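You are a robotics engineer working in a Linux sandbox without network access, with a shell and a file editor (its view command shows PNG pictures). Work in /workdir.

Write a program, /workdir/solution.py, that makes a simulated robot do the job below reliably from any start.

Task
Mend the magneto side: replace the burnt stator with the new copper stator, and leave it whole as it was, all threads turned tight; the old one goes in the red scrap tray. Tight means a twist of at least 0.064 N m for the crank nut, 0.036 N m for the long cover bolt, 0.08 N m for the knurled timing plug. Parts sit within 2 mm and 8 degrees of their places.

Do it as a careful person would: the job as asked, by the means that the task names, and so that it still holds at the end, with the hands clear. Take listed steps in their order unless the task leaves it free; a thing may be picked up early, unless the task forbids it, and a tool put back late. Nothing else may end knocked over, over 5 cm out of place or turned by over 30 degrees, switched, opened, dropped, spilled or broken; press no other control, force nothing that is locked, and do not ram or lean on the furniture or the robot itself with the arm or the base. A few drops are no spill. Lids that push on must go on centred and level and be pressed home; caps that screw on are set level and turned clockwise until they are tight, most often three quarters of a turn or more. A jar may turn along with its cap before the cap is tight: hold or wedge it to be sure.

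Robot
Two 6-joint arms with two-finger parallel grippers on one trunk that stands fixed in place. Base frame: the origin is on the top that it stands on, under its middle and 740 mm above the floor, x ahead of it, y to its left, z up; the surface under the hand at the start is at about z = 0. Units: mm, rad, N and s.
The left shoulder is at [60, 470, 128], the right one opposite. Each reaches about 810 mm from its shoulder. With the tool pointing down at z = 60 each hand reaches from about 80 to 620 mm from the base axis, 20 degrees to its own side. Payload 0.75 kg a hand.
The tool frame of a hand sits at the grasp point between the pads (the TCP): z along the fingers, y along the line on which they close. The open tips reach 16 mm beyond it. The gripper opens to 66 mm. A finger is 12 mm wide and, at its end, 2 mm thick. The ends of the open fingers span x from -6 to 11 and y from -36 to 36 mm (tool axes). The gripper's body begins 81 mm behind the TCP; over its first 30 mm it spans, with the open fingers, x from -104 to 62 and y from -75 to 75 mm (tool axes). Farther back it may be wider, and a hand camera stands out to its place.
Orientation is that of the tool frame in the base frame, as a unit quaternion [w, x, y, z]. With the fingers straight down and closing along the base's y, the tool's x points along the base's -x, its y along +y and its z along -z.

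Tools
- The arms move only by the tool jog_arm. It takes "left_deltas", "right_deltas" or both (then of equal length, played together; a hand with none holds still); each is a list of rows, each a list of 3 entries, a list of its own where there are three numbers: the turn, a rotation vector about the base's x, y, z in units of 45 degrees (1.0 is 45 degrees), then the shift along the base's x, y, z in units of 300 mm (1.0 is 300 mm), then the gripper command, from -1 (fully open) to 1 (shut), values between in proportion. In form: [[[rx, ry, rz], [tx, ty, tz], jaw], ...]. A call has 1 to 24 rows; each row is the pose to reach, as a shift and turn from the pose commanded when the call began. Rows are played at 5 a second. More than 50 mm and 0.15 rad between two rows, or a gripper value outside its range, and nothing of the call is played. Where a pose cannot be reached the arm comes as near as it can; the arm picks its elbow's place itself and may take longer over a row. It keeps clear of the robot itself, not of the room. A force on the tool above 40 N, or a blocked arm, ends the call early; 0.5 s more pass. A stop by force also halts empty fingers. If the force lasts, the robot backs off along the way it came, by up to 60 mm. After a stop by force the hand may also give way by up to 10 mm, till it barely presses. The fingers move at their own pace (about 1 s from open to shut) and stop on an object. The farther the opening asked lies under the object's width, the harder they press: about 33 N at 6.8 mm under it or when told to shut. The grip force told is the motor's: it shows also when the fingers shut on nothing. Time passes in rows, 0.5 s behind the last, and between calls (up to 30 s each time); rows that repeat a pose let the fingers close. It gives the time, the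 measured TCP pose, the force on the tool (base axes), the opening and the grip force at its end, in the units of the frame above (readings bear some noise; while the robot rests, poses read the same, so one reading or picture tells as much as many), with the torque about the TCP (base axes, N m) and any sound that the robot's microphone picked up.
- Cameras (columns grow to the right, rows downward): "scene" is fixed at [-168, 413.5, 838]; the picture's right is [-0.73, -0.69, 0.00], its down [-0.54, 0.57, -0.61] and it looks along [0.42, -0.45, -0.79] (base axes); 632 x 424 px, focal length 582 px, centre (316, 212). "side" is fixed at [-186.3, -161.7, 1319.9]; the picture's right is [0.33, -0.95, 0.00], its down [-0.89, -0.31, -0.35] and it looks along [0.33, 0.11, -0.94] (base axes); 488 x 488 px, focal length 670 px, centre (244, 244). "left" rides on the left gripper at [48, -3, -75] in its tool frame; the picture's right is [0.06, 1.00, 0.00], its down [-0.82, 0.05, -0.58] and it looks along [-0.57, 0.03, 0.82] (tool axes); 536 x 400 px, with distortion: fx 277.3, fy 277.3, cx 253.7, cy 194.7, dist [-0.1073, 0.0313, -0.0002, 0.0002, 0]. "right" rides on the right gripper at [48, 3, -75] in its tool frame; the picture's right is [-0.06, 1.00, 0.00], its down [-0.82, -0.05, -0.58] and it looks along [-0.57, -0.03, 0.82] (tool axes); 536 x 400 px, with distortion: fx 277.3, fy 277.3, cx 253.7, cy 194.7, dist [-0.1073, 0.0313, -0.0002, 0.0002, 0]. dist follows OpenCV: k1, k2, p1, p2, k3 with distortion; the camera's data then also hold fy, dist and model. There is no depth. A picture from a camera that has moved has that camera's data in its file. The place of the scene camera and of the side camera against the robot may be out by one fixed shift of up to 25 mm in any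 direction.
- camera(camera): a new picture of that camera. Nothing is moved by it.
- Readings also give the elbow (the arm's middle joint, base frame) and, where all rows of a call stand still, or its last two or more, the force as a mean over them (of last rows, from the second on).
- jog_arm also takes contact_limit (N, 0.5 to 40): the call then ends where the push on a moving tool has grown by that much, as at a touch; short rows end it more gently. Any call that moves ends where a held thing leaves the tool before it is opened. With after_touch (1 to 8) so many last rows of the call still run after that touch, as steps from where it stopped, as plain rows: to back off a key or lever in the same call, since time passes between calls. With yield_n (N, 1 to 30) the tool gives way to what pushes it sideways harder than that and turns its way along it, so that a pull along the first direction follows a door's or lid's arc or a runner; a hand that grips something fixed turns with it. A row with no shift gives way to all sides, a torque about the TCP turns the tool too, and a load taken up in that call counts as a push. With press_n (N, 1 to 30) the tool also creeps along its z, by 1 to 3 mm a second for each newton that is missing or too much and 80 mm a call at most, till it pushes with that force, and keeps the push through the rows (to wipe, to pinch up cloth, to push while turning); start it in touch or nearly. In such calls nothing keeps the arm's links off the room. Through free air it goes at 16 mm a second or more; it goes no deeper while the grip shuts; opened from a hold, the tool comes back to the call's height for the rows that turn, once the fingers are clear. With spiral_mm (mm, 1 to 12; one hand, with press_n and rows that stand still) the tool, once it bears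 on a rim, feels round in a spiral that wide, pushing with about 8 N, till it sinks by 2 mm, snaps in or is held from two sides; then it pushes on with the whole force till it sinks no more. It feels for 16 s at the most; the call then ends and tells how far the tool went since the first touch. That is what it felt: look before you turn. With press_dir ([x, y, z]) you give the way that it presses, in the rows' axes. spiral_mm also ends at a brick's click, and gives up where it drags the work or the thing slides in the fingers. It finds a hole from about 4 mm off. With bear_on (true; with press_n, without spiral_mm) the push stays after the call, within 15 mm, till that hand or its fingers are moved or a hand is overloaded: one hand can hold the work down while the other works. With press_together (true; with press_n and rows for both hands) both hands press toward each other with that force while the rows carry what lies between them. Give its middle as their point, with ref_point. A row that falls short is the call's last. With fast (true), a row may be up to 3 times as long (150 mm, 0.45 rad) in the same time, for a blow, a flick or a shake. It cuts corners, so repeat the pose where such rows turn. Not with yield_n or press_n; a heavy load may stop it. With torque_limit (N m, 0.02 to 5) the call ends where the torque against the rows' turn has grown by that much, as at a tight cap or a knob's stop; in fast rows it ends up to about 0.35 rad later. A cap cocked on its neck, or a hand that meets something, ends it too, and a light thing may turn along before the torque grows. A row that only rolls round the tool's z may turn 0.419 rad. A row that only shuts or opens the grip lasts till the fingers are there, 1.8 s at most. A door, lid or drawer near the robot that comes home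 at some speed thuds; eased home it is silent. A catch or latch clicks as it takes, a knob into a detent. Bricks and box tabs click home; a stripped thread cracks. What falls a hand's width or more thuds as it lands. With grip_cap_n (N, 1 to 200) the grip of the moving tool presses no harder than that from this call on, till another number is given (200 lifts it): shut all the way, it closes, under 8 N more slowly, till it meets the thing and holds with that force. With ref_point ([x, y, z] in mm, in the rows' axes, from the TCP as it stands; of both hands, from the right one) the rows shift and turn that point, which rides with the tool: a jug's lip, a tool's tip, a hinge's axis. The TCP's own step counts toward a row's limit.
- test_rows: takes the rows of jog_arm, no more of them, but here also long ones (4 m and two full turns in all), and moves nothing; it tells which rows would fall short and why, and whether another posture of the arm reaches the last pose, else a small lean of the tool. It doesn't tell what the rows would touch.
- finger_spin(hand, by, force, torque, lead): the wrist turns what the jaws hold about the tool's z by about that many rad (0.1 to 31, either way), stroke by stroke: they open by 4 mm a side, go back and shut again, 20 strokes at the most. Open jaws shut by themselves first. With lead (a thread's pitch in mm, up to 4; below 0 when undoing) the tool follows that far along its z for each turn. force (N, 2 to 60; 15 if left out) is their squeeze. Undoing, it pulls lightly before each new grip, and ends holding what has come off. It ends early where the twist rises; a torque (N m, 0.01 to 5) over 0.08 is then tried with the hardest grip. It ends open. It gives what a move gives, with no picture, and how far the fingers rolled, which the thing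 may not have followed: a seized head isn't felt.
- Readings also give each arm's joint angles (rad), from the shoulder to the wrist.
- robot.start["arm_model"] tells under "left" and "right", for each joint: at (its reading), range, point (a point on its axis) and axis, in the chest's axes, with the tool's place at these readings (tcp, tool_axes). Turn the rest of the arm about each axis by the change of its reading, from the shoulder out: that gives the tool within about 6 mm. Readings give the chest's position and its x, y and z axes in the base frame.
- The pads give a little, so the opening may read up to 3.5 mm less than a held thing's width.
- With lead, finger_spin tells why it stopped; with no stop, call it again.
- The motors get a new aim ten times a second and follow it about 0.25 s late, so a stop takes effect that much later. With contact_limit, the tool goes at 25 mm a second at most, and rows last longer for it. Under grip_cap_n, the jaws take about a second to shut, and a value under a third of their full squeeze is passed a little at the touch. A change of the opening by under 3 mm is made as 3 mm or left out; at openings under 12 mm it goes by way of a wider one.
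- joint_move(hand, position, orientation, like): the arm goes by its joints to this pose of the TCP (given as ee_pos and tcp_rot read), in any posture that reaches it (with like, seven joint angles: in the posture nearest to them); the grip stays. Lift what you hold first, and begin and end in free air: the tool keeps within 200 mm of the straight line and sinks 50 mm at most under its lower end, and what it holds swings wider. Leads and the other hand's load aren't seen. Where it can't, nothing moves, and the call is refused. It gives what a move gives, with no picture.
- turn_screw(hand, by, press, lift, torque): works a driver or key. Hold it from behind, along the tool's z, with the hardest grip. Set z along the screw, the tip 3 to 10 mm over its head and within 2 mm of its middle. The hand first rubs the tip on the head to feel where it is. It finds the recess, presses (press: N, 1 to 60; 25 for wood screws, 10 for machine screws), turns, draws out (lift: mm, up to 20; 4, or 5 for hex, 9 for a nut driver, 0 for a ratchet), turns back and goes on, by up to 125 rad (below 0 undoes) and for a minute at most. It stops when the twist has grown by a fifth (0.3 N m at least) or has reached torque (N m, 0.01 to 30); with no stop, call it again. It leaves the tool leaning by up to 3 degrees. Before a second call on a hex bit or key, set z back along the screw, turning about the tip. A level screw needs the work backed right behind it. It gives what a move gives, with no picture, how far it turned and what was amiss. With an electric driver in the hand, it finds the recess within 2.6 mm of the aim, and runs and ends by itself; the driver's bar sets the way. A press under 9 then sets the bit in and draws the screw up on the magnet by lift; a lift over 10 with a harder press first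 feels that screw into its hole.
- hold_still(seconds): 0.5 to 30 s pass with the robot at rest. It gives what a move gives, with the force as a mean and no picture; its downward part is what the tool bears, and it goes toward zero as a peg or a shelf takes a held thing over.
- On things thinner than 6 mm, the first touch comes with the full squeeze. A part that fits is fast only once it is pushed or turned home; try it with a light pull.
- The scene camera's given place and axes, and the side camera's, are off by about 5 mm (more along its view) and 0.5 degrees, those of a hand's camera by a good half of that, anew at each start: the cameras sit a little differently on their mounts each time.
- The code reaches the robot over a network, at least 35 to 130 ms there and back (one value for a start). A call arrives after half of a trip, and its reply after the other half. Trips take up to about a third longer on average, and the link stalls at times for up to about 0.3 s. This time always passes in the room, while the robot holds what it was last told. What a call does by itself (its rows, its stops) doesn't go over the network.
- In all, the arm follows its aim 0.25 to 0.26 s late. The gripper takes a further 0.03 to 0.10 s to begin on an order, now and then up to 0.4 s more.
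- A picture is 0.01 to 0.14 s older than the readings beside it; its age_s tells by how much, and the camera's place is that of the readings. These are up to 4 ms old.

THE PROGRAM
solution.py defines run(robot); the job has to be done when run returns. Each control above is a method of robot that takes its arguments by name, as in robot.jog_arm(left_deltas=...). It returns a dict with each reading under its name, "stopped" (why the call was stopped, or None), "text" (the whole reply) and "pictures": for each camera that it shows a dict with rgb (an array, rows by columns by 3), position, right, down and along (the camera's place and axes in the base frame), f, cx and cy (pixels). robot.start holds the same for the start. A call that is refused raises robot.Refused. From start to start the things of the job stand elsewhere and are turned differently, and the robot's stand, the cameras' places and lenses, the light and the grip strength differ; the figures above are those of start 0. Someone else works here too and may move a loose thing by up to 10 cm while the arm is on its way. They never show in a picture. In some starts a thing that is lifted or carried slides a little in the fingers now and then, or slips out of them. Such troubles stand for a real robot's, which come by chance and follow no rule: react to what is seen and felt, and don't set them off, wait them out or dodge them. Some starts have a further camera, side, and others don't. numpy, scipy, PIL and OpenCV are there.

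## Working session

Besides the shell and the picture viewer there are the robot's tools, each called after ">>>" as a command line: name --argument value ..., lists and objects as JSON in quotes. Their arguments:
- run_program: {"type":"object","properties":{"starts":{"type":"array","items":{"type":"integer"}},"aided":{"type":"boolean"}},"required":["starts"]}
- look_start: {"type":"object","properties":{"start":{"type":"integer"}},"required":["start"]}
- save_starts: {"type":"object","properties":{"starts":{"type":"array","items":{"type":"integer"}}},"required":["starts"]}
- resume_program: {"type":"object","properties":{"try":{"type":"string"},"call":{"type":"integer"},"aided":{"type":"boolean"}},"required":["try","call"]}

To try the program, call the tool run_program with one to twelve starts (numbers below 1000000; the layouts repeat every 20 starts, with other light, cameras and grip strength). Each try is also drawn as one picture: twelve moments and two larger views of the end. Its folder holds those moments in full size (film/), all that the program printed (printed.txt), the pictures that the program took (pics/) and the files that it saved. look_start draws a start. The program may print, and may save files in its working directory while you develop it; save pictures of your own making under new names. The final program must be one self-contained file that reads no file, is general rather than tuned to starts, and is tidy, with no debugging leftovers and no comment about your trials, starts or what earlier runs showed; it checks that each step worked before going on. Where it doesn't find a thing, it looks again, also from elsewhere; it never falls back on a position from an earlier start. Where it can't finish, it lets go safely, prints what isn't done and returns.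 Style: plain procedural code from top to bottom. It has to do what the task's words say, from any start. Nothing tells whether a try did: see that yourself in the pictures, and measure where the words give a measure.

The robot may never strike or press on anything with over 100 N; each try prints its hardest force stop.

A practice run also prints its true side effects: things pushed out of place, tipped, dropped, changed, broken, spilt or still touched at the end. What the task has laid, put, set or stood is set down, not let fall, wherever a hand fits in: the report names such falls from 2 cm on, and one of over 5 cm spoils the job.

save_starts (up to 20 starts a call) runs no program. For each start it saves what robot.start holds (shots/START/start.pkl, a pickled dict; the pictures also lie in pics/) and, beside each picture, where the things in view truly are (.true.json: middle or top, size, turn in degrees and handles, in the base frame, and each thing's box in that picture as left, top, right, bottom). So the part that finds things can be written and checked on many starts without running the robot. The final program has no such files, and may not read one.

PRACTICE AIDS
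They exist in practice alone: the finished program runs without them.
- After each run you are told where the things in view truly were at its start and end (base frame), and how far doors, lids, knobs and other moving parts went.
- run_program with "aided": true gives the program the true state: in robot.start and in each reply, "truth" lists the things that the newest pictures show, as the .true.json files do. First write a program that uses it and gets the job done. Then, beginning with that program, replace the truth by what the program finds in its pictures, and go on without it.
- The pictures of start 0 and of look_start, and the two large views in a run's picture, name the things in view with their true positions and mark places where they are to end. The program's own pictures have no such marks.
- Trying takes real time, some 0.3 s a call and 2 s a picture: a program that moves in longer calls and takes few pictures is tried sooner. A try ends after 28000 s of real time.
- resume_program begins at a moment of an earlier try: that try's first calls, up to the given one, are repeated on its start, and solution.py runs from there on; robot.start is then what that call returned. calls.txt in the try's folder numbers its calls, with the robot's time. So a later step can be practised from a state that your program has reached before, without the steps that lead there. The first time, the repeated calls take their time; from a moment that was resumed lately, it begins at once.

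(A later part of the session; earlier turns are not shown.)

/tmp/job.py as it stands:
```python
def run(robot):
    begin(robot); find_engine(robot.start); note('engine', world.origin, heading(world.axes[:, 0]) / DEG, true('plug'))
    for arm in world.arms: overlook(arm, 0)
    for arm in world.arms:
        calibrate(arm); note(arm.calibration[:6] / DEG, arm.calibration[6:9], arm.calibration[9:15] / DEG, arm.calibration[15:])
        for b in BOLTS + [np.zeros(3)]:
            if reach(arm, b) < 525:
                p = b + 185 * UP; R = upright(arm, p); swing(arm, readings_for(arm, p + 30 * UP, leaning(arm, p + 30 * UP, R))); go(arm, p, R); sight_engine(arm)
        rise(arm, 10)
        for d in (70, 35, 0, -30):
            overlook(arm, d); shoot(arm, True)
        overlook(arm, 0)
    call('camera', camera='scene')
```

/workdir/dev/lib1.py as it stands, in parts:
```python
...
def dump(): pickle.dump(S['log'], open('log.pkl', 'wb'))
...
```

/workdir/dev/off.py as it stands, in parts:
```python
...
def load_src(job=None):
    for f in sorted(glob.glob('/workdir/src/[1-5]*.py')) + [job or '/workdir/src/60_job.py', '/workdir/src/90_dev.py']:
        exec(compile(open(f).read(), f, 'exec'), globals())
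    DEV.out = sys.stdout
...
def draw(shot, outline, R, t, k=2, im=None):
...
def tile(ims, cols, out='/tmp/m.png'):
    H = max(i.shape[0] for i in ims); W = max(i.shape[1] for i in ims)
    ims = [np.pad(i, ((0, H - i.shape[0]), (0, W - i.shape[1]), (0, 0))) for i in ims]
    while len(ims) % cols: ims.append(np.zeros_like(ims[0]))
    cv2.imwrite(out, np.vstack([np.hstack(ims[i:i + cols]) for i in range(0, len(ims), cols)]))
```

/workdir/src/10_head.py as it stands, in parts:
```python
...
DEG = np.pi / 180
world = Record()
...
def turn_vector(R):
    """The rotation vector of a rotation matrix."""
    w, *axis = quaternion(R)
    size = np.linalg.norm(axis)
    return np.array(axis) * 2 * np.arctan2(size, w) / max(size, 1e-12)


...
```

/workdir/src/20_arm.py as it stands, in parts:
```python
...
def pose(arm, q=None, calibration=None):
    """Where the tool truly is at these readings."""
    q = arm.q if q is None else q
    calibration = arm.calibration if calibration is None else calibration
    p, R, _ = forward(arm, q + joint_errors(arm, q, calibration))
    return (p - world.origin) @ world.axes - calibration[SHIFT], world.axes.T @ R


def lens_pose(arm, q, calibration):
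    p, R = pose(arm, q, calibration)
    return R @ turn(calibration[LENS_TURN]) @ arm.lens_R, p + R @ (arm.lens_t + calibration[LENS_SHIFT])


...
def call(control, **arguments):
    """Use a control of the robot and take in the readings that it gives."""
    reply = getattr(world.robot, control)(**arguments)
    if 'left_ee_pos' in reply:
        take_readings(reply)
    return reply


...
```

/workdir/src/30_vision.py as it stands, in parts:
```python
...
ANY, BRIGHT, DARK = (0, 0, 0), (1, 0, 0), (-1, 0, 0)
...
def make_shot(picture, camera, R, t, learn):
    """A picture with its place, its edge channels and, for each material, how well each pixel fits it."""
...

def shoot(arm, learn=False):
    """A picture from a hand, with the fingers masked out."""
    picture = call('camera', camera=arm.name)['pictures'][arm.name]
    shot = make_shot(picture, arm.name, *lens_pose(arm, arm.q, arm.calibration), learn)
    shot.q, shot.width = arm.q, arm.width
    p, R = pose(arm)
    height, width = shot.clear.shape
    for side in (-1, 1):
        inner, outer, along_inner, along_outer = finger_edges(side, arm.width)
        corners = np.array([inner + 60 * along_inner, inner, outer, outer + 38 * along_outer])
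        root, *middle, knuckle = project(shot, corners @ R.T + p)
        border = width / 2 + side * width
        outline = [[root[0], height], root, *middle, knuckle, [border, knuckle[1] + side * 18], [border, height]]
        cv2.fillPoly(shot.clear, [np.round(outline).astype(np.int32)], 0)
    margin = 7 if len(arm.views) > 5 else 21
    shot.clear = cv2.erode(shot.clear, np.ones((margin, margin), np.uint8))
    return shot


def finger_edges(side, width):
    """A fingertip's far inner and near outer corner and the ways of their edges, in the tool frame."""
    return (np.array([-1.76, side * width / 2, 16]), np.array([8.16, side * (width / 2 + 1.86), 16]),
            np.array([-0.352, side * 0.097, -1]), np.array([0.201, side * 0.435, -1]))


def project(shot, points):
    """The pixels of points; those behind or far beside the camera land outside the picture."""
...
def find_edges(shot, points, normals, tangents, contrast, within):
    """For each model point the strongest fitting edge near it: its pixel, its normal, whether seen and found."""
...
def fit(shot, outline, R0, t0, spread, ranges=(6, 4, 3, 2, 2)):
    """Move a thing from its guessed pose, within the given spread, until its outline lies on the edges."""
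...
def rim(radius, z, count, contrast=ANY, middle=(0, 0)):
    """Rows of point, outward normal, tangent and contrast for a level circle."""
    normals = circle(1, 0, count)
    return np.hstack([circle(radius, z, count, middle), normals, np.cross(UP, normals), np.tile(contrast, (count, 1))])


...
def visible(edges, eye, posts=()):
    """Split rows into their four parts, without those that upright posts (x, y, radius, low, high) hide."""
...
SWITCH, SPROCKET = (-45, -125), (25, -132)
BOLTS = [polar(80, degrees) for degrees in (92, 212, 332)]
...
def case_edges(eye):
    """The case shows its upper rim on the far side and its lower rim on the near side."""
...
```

```bash
cd /workdir; cat /tmp/a.py; cp /tmp/a.py dev/a16.py; for d in 015 016 018 022 023 026 027 028 031; do echo $d $(cd runs/${d}_start16; ls *.png | grep -v film | sed 's/.png//'); done; cat dev/mont.py
```

```text
exec(open('/workdir/dev/vis0.py').read())
exec(open('/workdir/dev/lib1.py').read())
st = pickle.load(open('/workdir/runs/004_start16/start.pkl', 'rb'))
S['M'] = {h: model(st, h) for h in SH}
c = pickle.load(open('/workdir/dev/cal0.pkl', 'rb')); S['cal'] = {h: c[16, h] for h in SH}
for h,z in (('left',-3.82),('right',2.34)): S['cal'][h][17] += (S['cal'][h][8] * 100 - z) / 100
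def campose(d):
    h=d['cam']; x=S['cal'][h]; p,R=fkt(h,qread(h,d['read']))
    mt=np.array(MOUNT[h][0])+x[6:9]*100; mt[2]=MOUNT[h][0][2]+{'left':-3.82,'right':2.34}[h]
    return R@rv(x[9:12])@rv(MOUNT[h][1]), p+R@mt
015 d170 d190 d210 d235 e e100 e105 e75 e80 e85 e90 e95 f i0 i1 i2 i3 i4 i5 s0 s1
016 i0 i1 i2 i3 i4 i5 i6 i7 i8 i9 n0 n1 n2 n3 n4 n5
018 a b c0 c1 d106 d110 d115 d125 d140 d160 d180 e e2 i0 i1 i2 i3 i4 i5 i6 i7 i8 i9
022 a0 a1 a2 d100 d120 d150 d84 d90 e e2 i0 i1 i2 i3 i4 i5 n0 n1 n2 n3 n4 n5 n6 n7 n8
023 a0 a1 a2 a3 b0 b1 b2 b3
026 a3 b0 b2 b3 flyw680 sher649 w1 w2
027 a0 a1 a2 a3 a4 a5 b0 b1 b2 b3 b4 b5 b6 nut774 sher727
028 a0 b0 b1 b2 b3 b4 b5 b6 nut784
031 a0 a1 a2 a3 b0 b2 b3 c157 c175 plug882
import sys, cv2, numpy as np
out, cols, sc = sys.argv[1], int(sys.argv[2]), float(sys.argv[3])
fs = sys.argv[4:]
ims = []
for f in fs:
    im = cv2.imread(f); im = cv2.resize(im, None, fx=sc, fy=sc, interpolation=cv2.INTER_CUBIC if sc > 1 else cv2.INTER_AREA)
    cv2.putText(im, f.split('/')[-1][:-4], (4, 16), 0, 0.55, (0, 255, 255), 2); ims.append(im)
H = max(i.shape[0] for i in ims); W = max(i.shape[1] for i in ims)
ims = [np.pad(i, ((0, H - i.shape[0]), (0, W - i.shape[1]), (0, 0))) for i in ims]
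while len(ims) % cols: ims.append(np.zeros_like(ims[0]))
cv2.imwrite(out, np.vstack([np.hstack(ims[i:i + cols]) for i in range(0, len(ims), cols)]))
```

```bash
cd /workdir/runs; python ../dev/mont.py /tmp/m.png 3 1 015_start16/i[0-5].png 018_start16/i[0-5].png 022_start16/i[0-2].png
```

```text
(no output)
```

View /tmp/m.png

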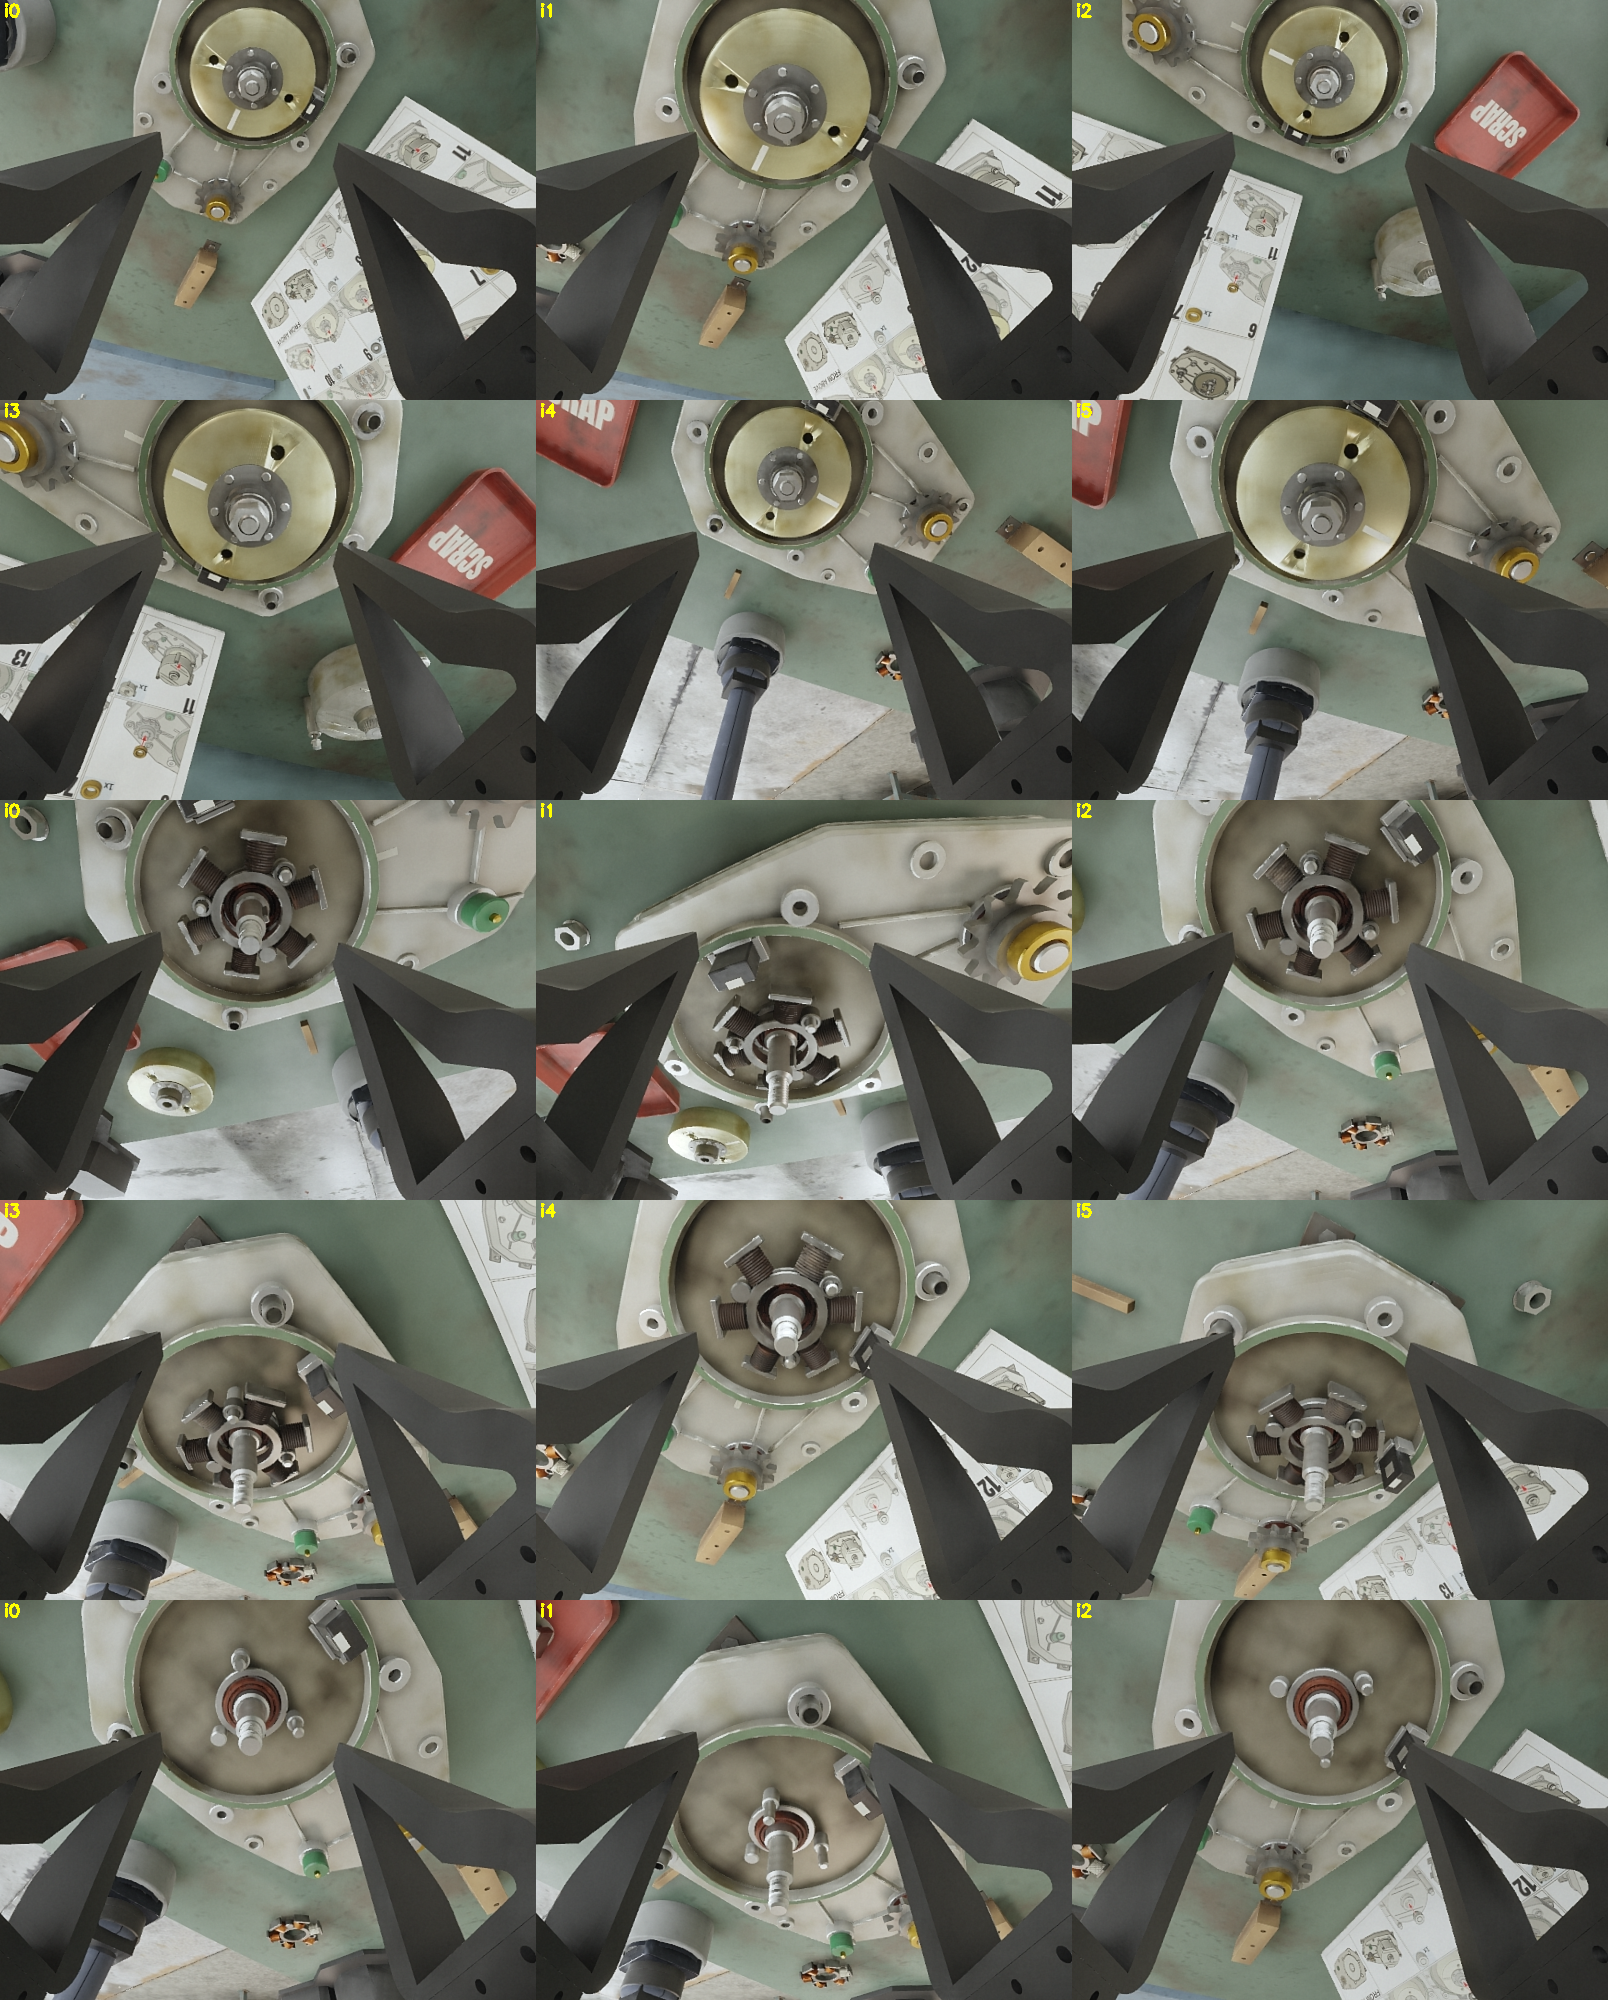

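```bash
cd /workdir/runs; python ../dev/mont.py /tmp/m.png 3 1 018_start16/{a,b,c0,d106,d125,d160,e,e2}.png 026_start16/{b0,b2,flyw680,w1}.png 027_start16/{a0,a2,a5}.png
```

```text
(no output)
```

View /tmp/m.png

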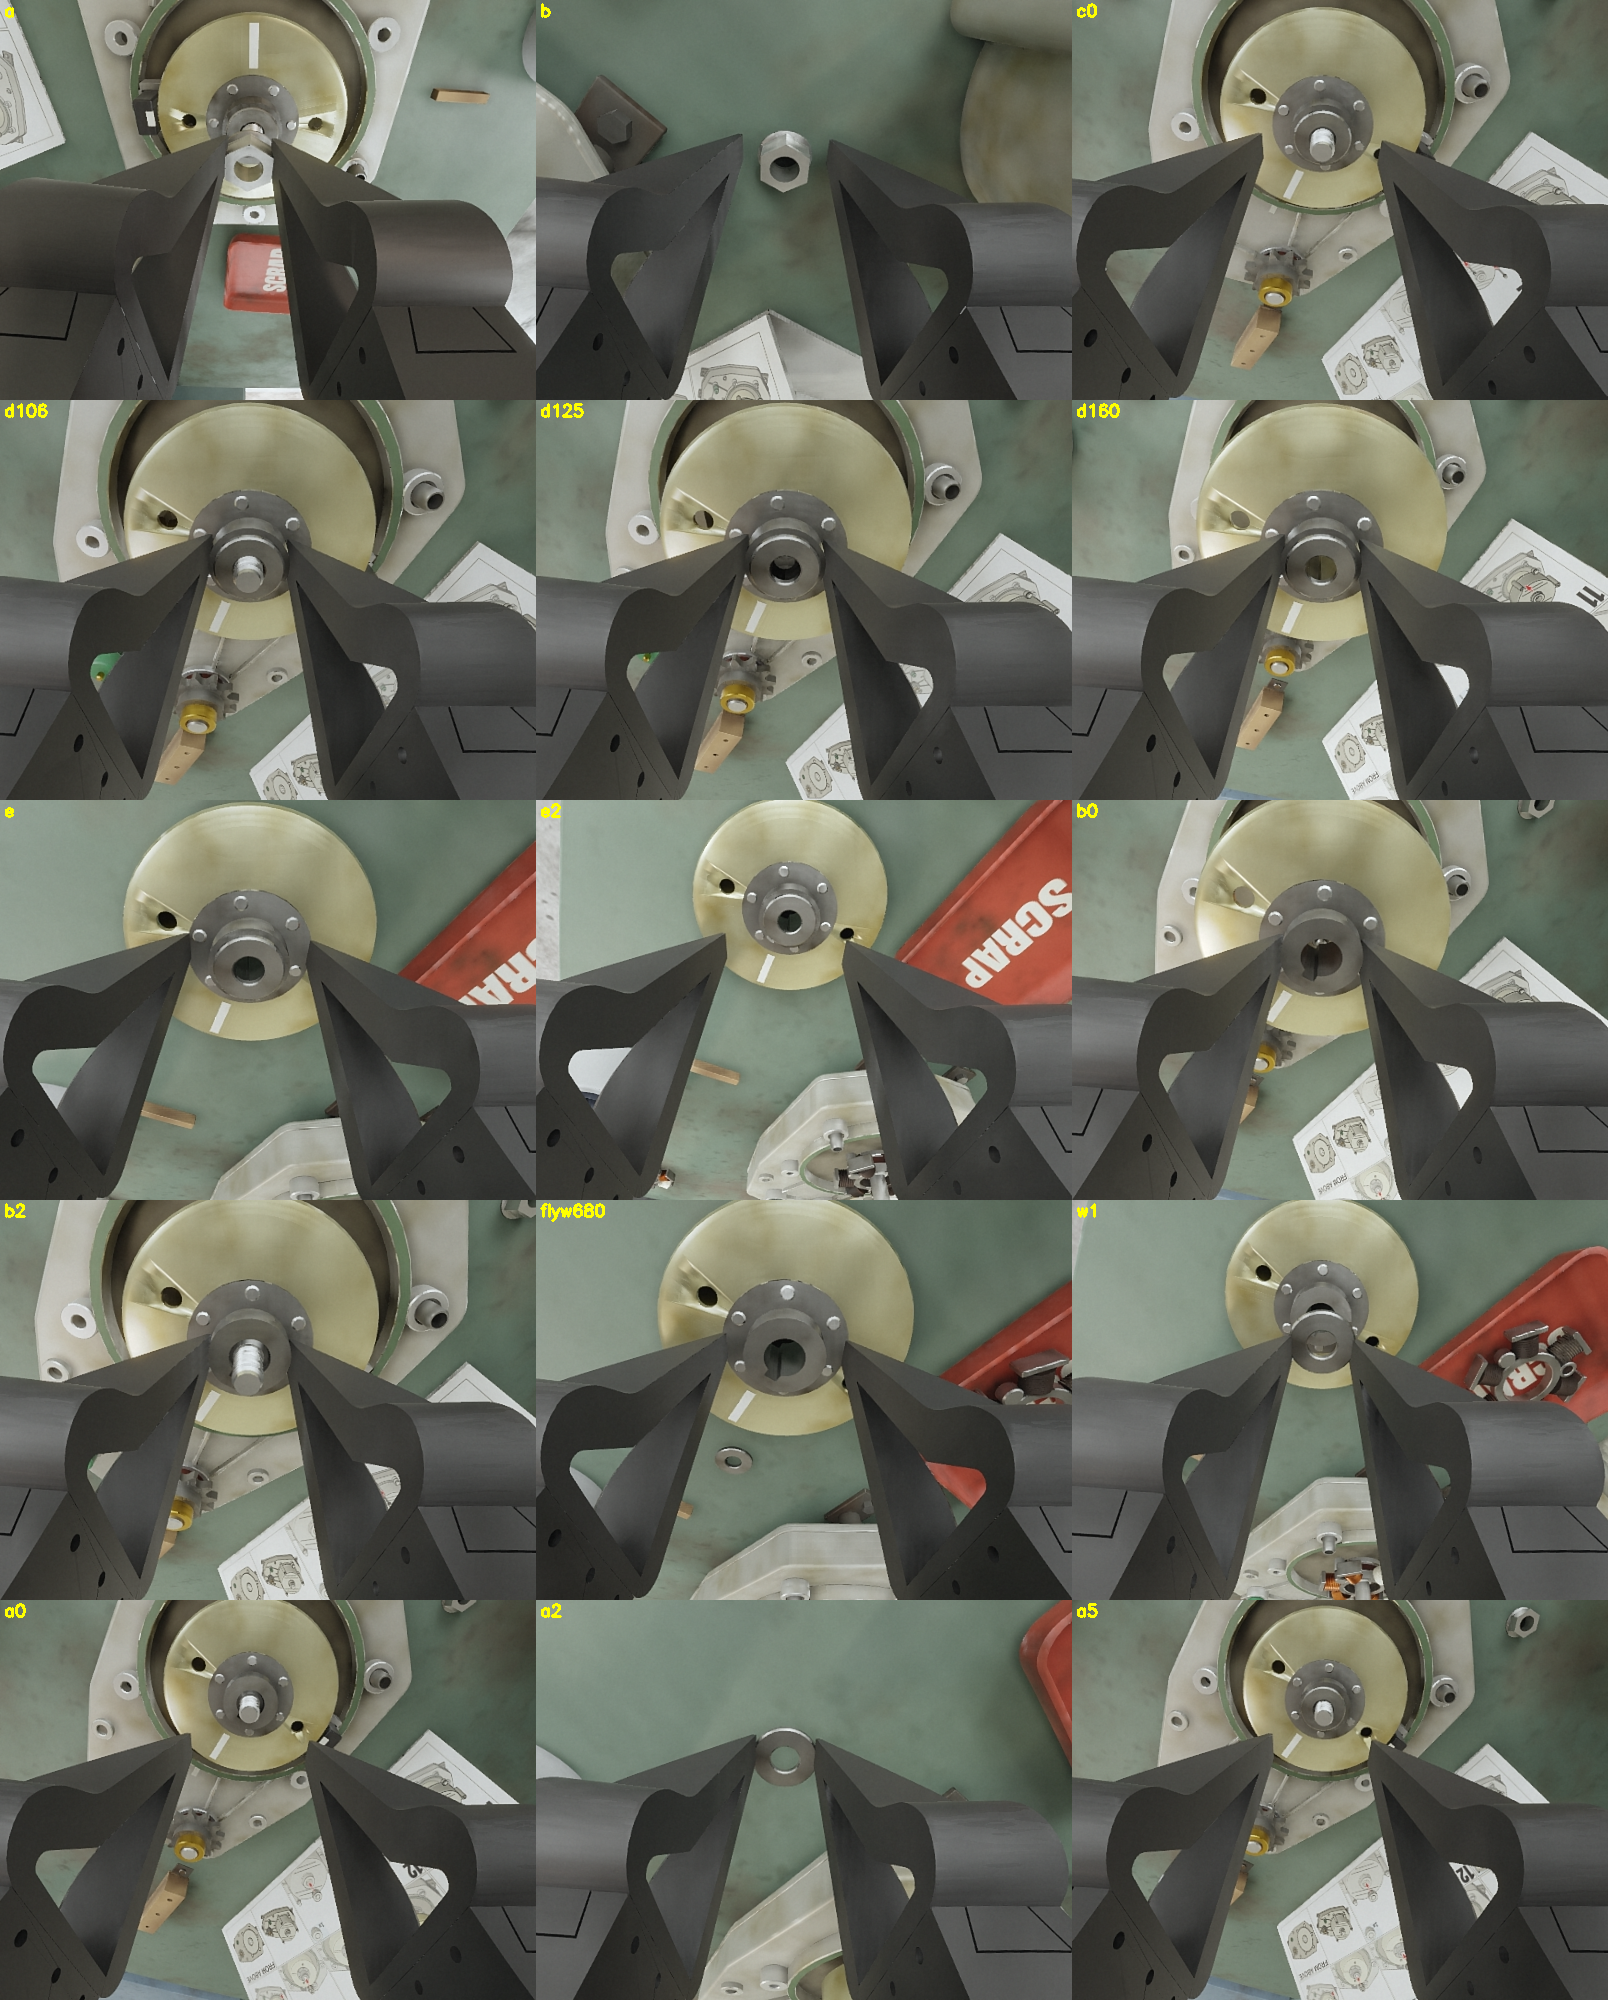

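```bash
cd /workdir/runs; python ../dev/mont.py /tmp/m.png 3 1 022_start16/{n0,n2,n4,n7,a1,d120}.png 023_start16/{a1,a2,b1}.png 031_start16/{a1,a2,b0,plug882,c175}.png 028_start16/b2.png; python - <<'E'
import cv2,numpy as np
a=cv2.imread('018_start16/b.png')[110:210,200:300]; b=cv2.imread('018_start16/a.png')[110:210,200:300]; c=cv2.imread('015_start16/i3.png')[60:160,200:300]; d=cv2.imread('028_start16/nut784.png')[110:210,200:300]
cv2.imwrite('/tmp/m2.png',cv2.resize(np.hstack([a,b,c,d]),None,fx=4,fy=4,interpolation=cv2.INTER_CUBIC))
E
```

```text
(no output)
```

View /tmp/m.png

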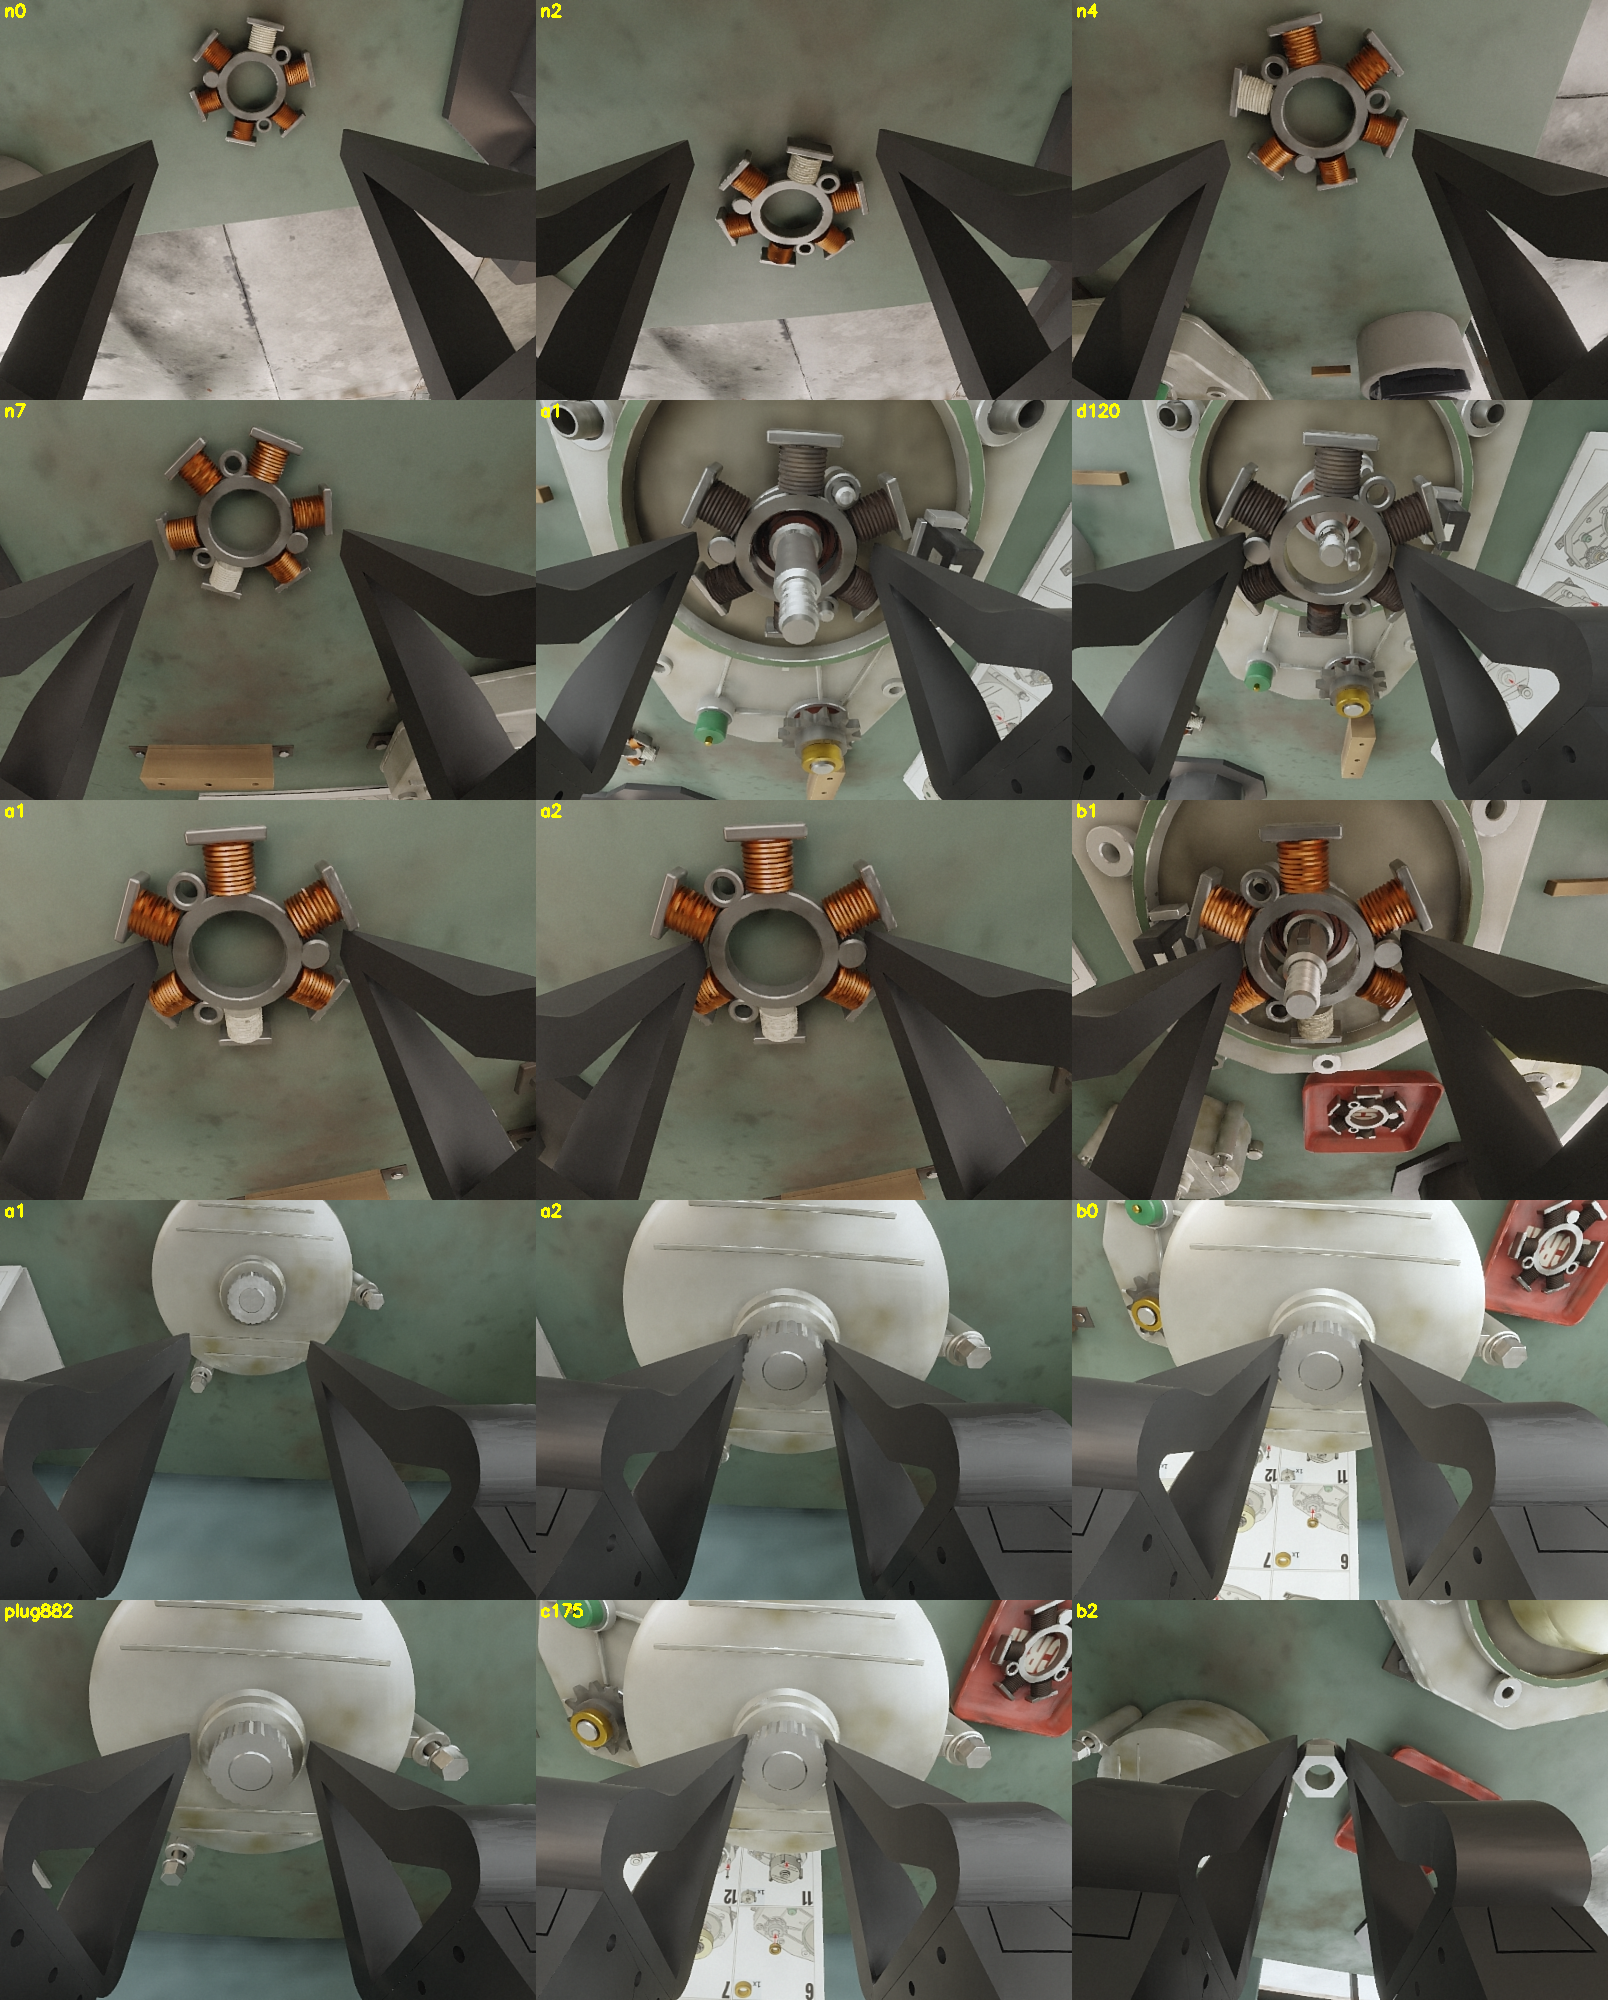

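View /tmp/m2.png

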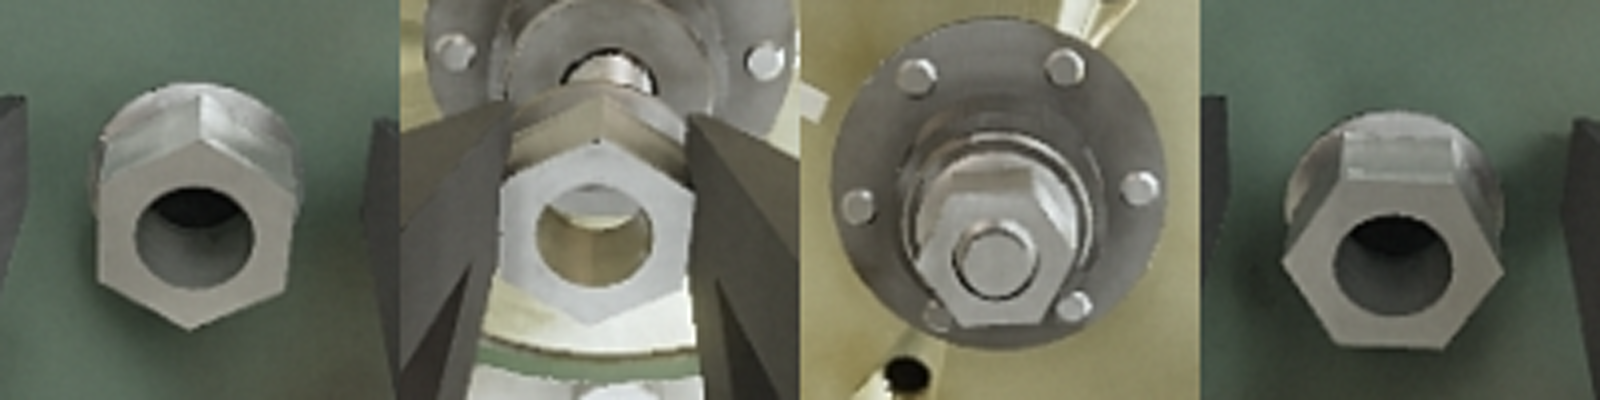

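```bash
cd /workdir; python - <<'E'
s=open('src/30_vision.py').read()
a=s.index("def shoot(arm"); b=s.index("def finger_edges")
s=s[:a]+'''def shoot(arm, learn=False):
    """A picture from a hand."""
    picture = call('camera', camera=arm.name)['pictures'][arm.name]
    shot = make_shot(picture, arm.name, *lens_pose(arm, arm.q, arm.calibration), learn)
    shot.q, shot.width = arm.q, arm.width
    mask_fingers(shot, *pose(arm), 7 if len(arm.views) > 5 else 21)
    return shot


def mask_fingers(shot, p, R, margin):
    height, width = shot.clear.shape
    for way in (-1, 1):
        inner, outer, along_inner, along_outer = finger_edges(way, shot.width)
        corners = np.array([inner + 60 * along_inner, inner, outer, outer + 38 * along_outer])
        root, *middle, knuckle = project(shot, corners @ R.T + p)
        border = width / 2 + way * width
        outline = [[root[0], height], root, *middle, knuckle, [border, knuckle[1] + way * 18], [border, height]]
        cv2.fillPoly(shot.clear, [np.round(outline).astype(np.int32)], 0)
    shot.clear = cv2.erode(shot.clear, np.ones((margin, margin), np.uint8))


'''+s[b:]
s=s.replace('''def finger_edges(side, width):''','def finger_edges(way, width):').replace("side * width / 2, 16]), np.array([8.16, side * (","way * width / 2, 16]), np.array([8.16, way * (").replace("-0.352, side * 0.097, -1]), np.array([0.201, side * 0.435","-0.352, way * 0.097, -1]), np.array([0.201, way * 0.435")
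open('src/30_vision.py','w').write(s)
E
cat > dev/models.py <<'E'
exec(open('/workdir/dev/off.py').read()); load_src('/tmp/job.py')
from scipy.optimize import least_squares
OLD={}; exec(open('/workdir/dev/a16.py').read(),OLD)
world.tints={}
def old(name):
    r,t=name.split('/'); d=pickle.load(open(f'/workdir/runs/{r}_start16/{t}.pkl','rb')); R,c=OLD['campose'](d); h=d['cam']
    s=make_shot(d,h,R,c,False); s.width=d['read'][h+'_grip_width']; s.tool=OLD['fkt'](h,OLD['qread'](h,d['read'])); mask_fingers(s,*s.tool,7); s.truth=d['truth']; s.name=name
    return s
def tru(s,name):
    t=[t for t in s.truth if name in t['name'] and 'centre' in t][0]; return np.array(t['centre'])-[245,60,0], t['yaw']
def refine(shots, poses, make, x0, sig, spread, ranges=(5,4,3,2,2,2)):
    """poses: list of (R,t). make(x)->outline. optimise x and poses"""
    x=np.array(x0,float); x0=x.copy(); P0=list(poses); poses=list(poses); sig=np.array(sig,float)*np.ones(len(x))
    for within in ranges:
        H=np.diag(1/sig**2); g=(x-x0)/sig**2; rms=[]
        for k,s in enumerate(shots):
            f=fit(s,make(x),*P0[k],spread,(within,)) if poses[k] is P0[k] else fit(s,make(x),*poses[k],spread,(within,))
            R,t=poses[k]=f.R,f.t; eye=(s.t-t)@R
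            P,N,T,C=make(x)(eye); e,a,seen,found=find_edges(s,P@R.T+t,N@R.T,T@R.T,C,within)
            px=project(s,P@R.T+t); m=((px-e)*a).sum(1); w=found/(1+(m/(within/3.5))**2)/(within/3)**2
            J=np.zeros((len(P),len(x)+6))
            for i in range(len(x)):
                for eps in (1e-4,-1e-4):
                    y=x.copy(); y[i]+=eps; Q=make(y)(eye)[0]
                    if len(Q)==len(P): J[:,i]=((project(s,Q@R.T+t)-px)*a).sum(1)/eps; break
            sl=np.array([((project(s,P@R.T+t+.01*ax)-px)*a).sum(1)/.01 for ax in np.eye(3)]).T; J[:,-6:]=np.hstack([sl,np.cross(P@R.T,sl)])
            A=J.T@(J*w[:,None]); b=J.T@(w*m); n=len(x); A[n:,n:]+=np.diag(1/np.array(spread)**2); b[n:]+=np.r_[t-P0[k][1],turn_vector(R@P0[k][0].T)]/np.array(spread)**2
            K=A[:n,n:]@np.linalg.inv(A[n:,n:]); H+=A[:n,:n]-K@A[n:,:n]; g+=b[:n]-K@b[n:]; rms.append(f.share)
        x-=np.linalg.solve(H,g)
    print('x',np.round(x,2).tolist(),'\n sd',np.sqrt(np.diag(np.linalg.inv(H))),'\n share',np.array(rms))
    for s,(R,t),(R0,t0) in zip(shots,poses,P0): print('  ',s.name,t-t0,turn_vector(R@R0.T)/DEG)
    return x,poses
def crop(im,s,t,r,k=2,size=400):
    c=project(s,t)*k; rad=int(r*s.focal[0]/np.linalg.norm(s.t-t)*k*1.25); im=np.pad(im,((rad,rad),(rad,rad),(0,0))); c=c.astype(int)+rad
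    return cv2.resize(im[c[1]-rad:c[1]+rad,c[0]-rad:c[0]+rad],(size,size),interpolation=cv2.INTER_AREA)
def anchor(s,R,t):
    s.R,s.t=R.T@s.R,(s.t-t)@R
E
cat > /tmp/w/m1.py <<'E'
exec(open('/workdir/dev/models.py').read())
names=['015/i%d'%i for i in range(6)]+['018/i%d'%i for i in range(10)]+['022/i%d'%i for i in range(6)]+['027/a0','027/a5','018/c0']
shots=[old(n) for n in names]
def make(x):
    def o(eye):
        e=case_edges(eye)+[rim(x[0],x[1],60,(0,-1,0)),rim(x[2],x[1],60,(0,1,0))]
        e+=[rim(x[3],x[4],10,DARK,b) for b in BOLTS]+[rim(x[5],x[6],10,DARK,d) for d in (x[7:9],x[9:11])]
        return visible(e,eye,[(0,0,51,56,82),(0,0,15,82,110),(*SPROCKET,28,62,72),(*SPROCKET,14,62,84),(*SWITCH,11,52,71),(58,0,12,50,78)])
    return o
x,poses=refine(shots,[(np.eye(3),np.zeros(3))]*len(shots),make,[69,60,65,3.5,60,3.5,70,-70,40,64,50],3,[1.5]*3+[.008]*3)
tile([draw(s,make(x),*p,1) for s,p in zip(shots,poses)][::2],3)
pickle.dump(dict(zip(names,poses)),open('/tmp/w/poses.pkl','wb'))
E
python /tmp/w/m1.py
```

```text
x [70.03, 54.59, 60.46, 5.71, 60.86, 3.72, 68.91, -70.38, 38.2, 62.05, 52.93] 
 sd [2.38 0.47 0.48 0.36 0.49 0.19 0.81 1.87 0.88 1.37 0.5 ] 
 share [0.   0.   0.   0.   0.06 0.07 0.1  0.08 0.02 0.15 0.   0.1  0.   0.   0.1  0.1  0.03 0.16 0.   0.1  0.   0.   0.   0.   0.  ]
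   015/i0 [0. 0. 0.] [0. 0. 0.]
   015/i1 [0. 0. 0.] [0. 0. 0.]
   015/i2 [0. 0. 0.] [0. 0. 0.]
   015/i3 [0. 0. 0.] [0. 0. 0.]
   015/i4 [ 0.05 -1.13 -4.61] [ 1.63 -0.78  0.15]
   015/i5 [ 3.12 -2.6   3.62] [-0.58  0.36  0.25]
   018/i0 [-0.51 -0.53  1.73] [ 0.64 -0.09  0.42]
   018/i1 [ 0.1   0.88 -0.58] [-0.16  0.02  0.08]
   018/i2 [-1.33  3.37 -1.24] [ 0.46 -0.04 -0.4 ]
   018/i3 [ 1.32  0.08 -2.03] [-0.17 -0.21 -0.1 ]
   018/i4 [0. 0. 0.] [0. 0. 0.]
   018/i5 [ 0.22  0.33 -0.35] [-0.05  0.06  0.03]
   018/i6 [0. 0. 0.] [0. 0. 0.]
   018/i7 [0. 0. 0.] [0. 0. 0.]
   018/i8 [-1.16 -0.05  0.82] [ 0.07 -0.17  0.09]
   018/i9 [ 0.4   0.01 -0.28] [0.   0.06 0.  ]
   022/i0 [-1.79  5.17 -1.7 ] [ 0.39 -0.22 -0.52]
   022/i1 [ 2.3   0.02 -1.18] [-0.1  -0.02  0.17]
   022/i2 [0. 0. 0.] [0. 0. 0.]
   022/i3 [ 0.5   0.75 -0.79] [-0.12  0.12  0.04]
   022/i4 [0. 0. 0.] [0. 0. 0.]
   022/i5 [0. 0. 0.] [0. 0. 0.]
   027/a0 [0. 0. 0.] [0. 0. 0.]
   027/a5 [0. 0. 0.] [0. 0. 0.]
   018/c0 [0. 0. 0.] [0. 0. 0.]
```

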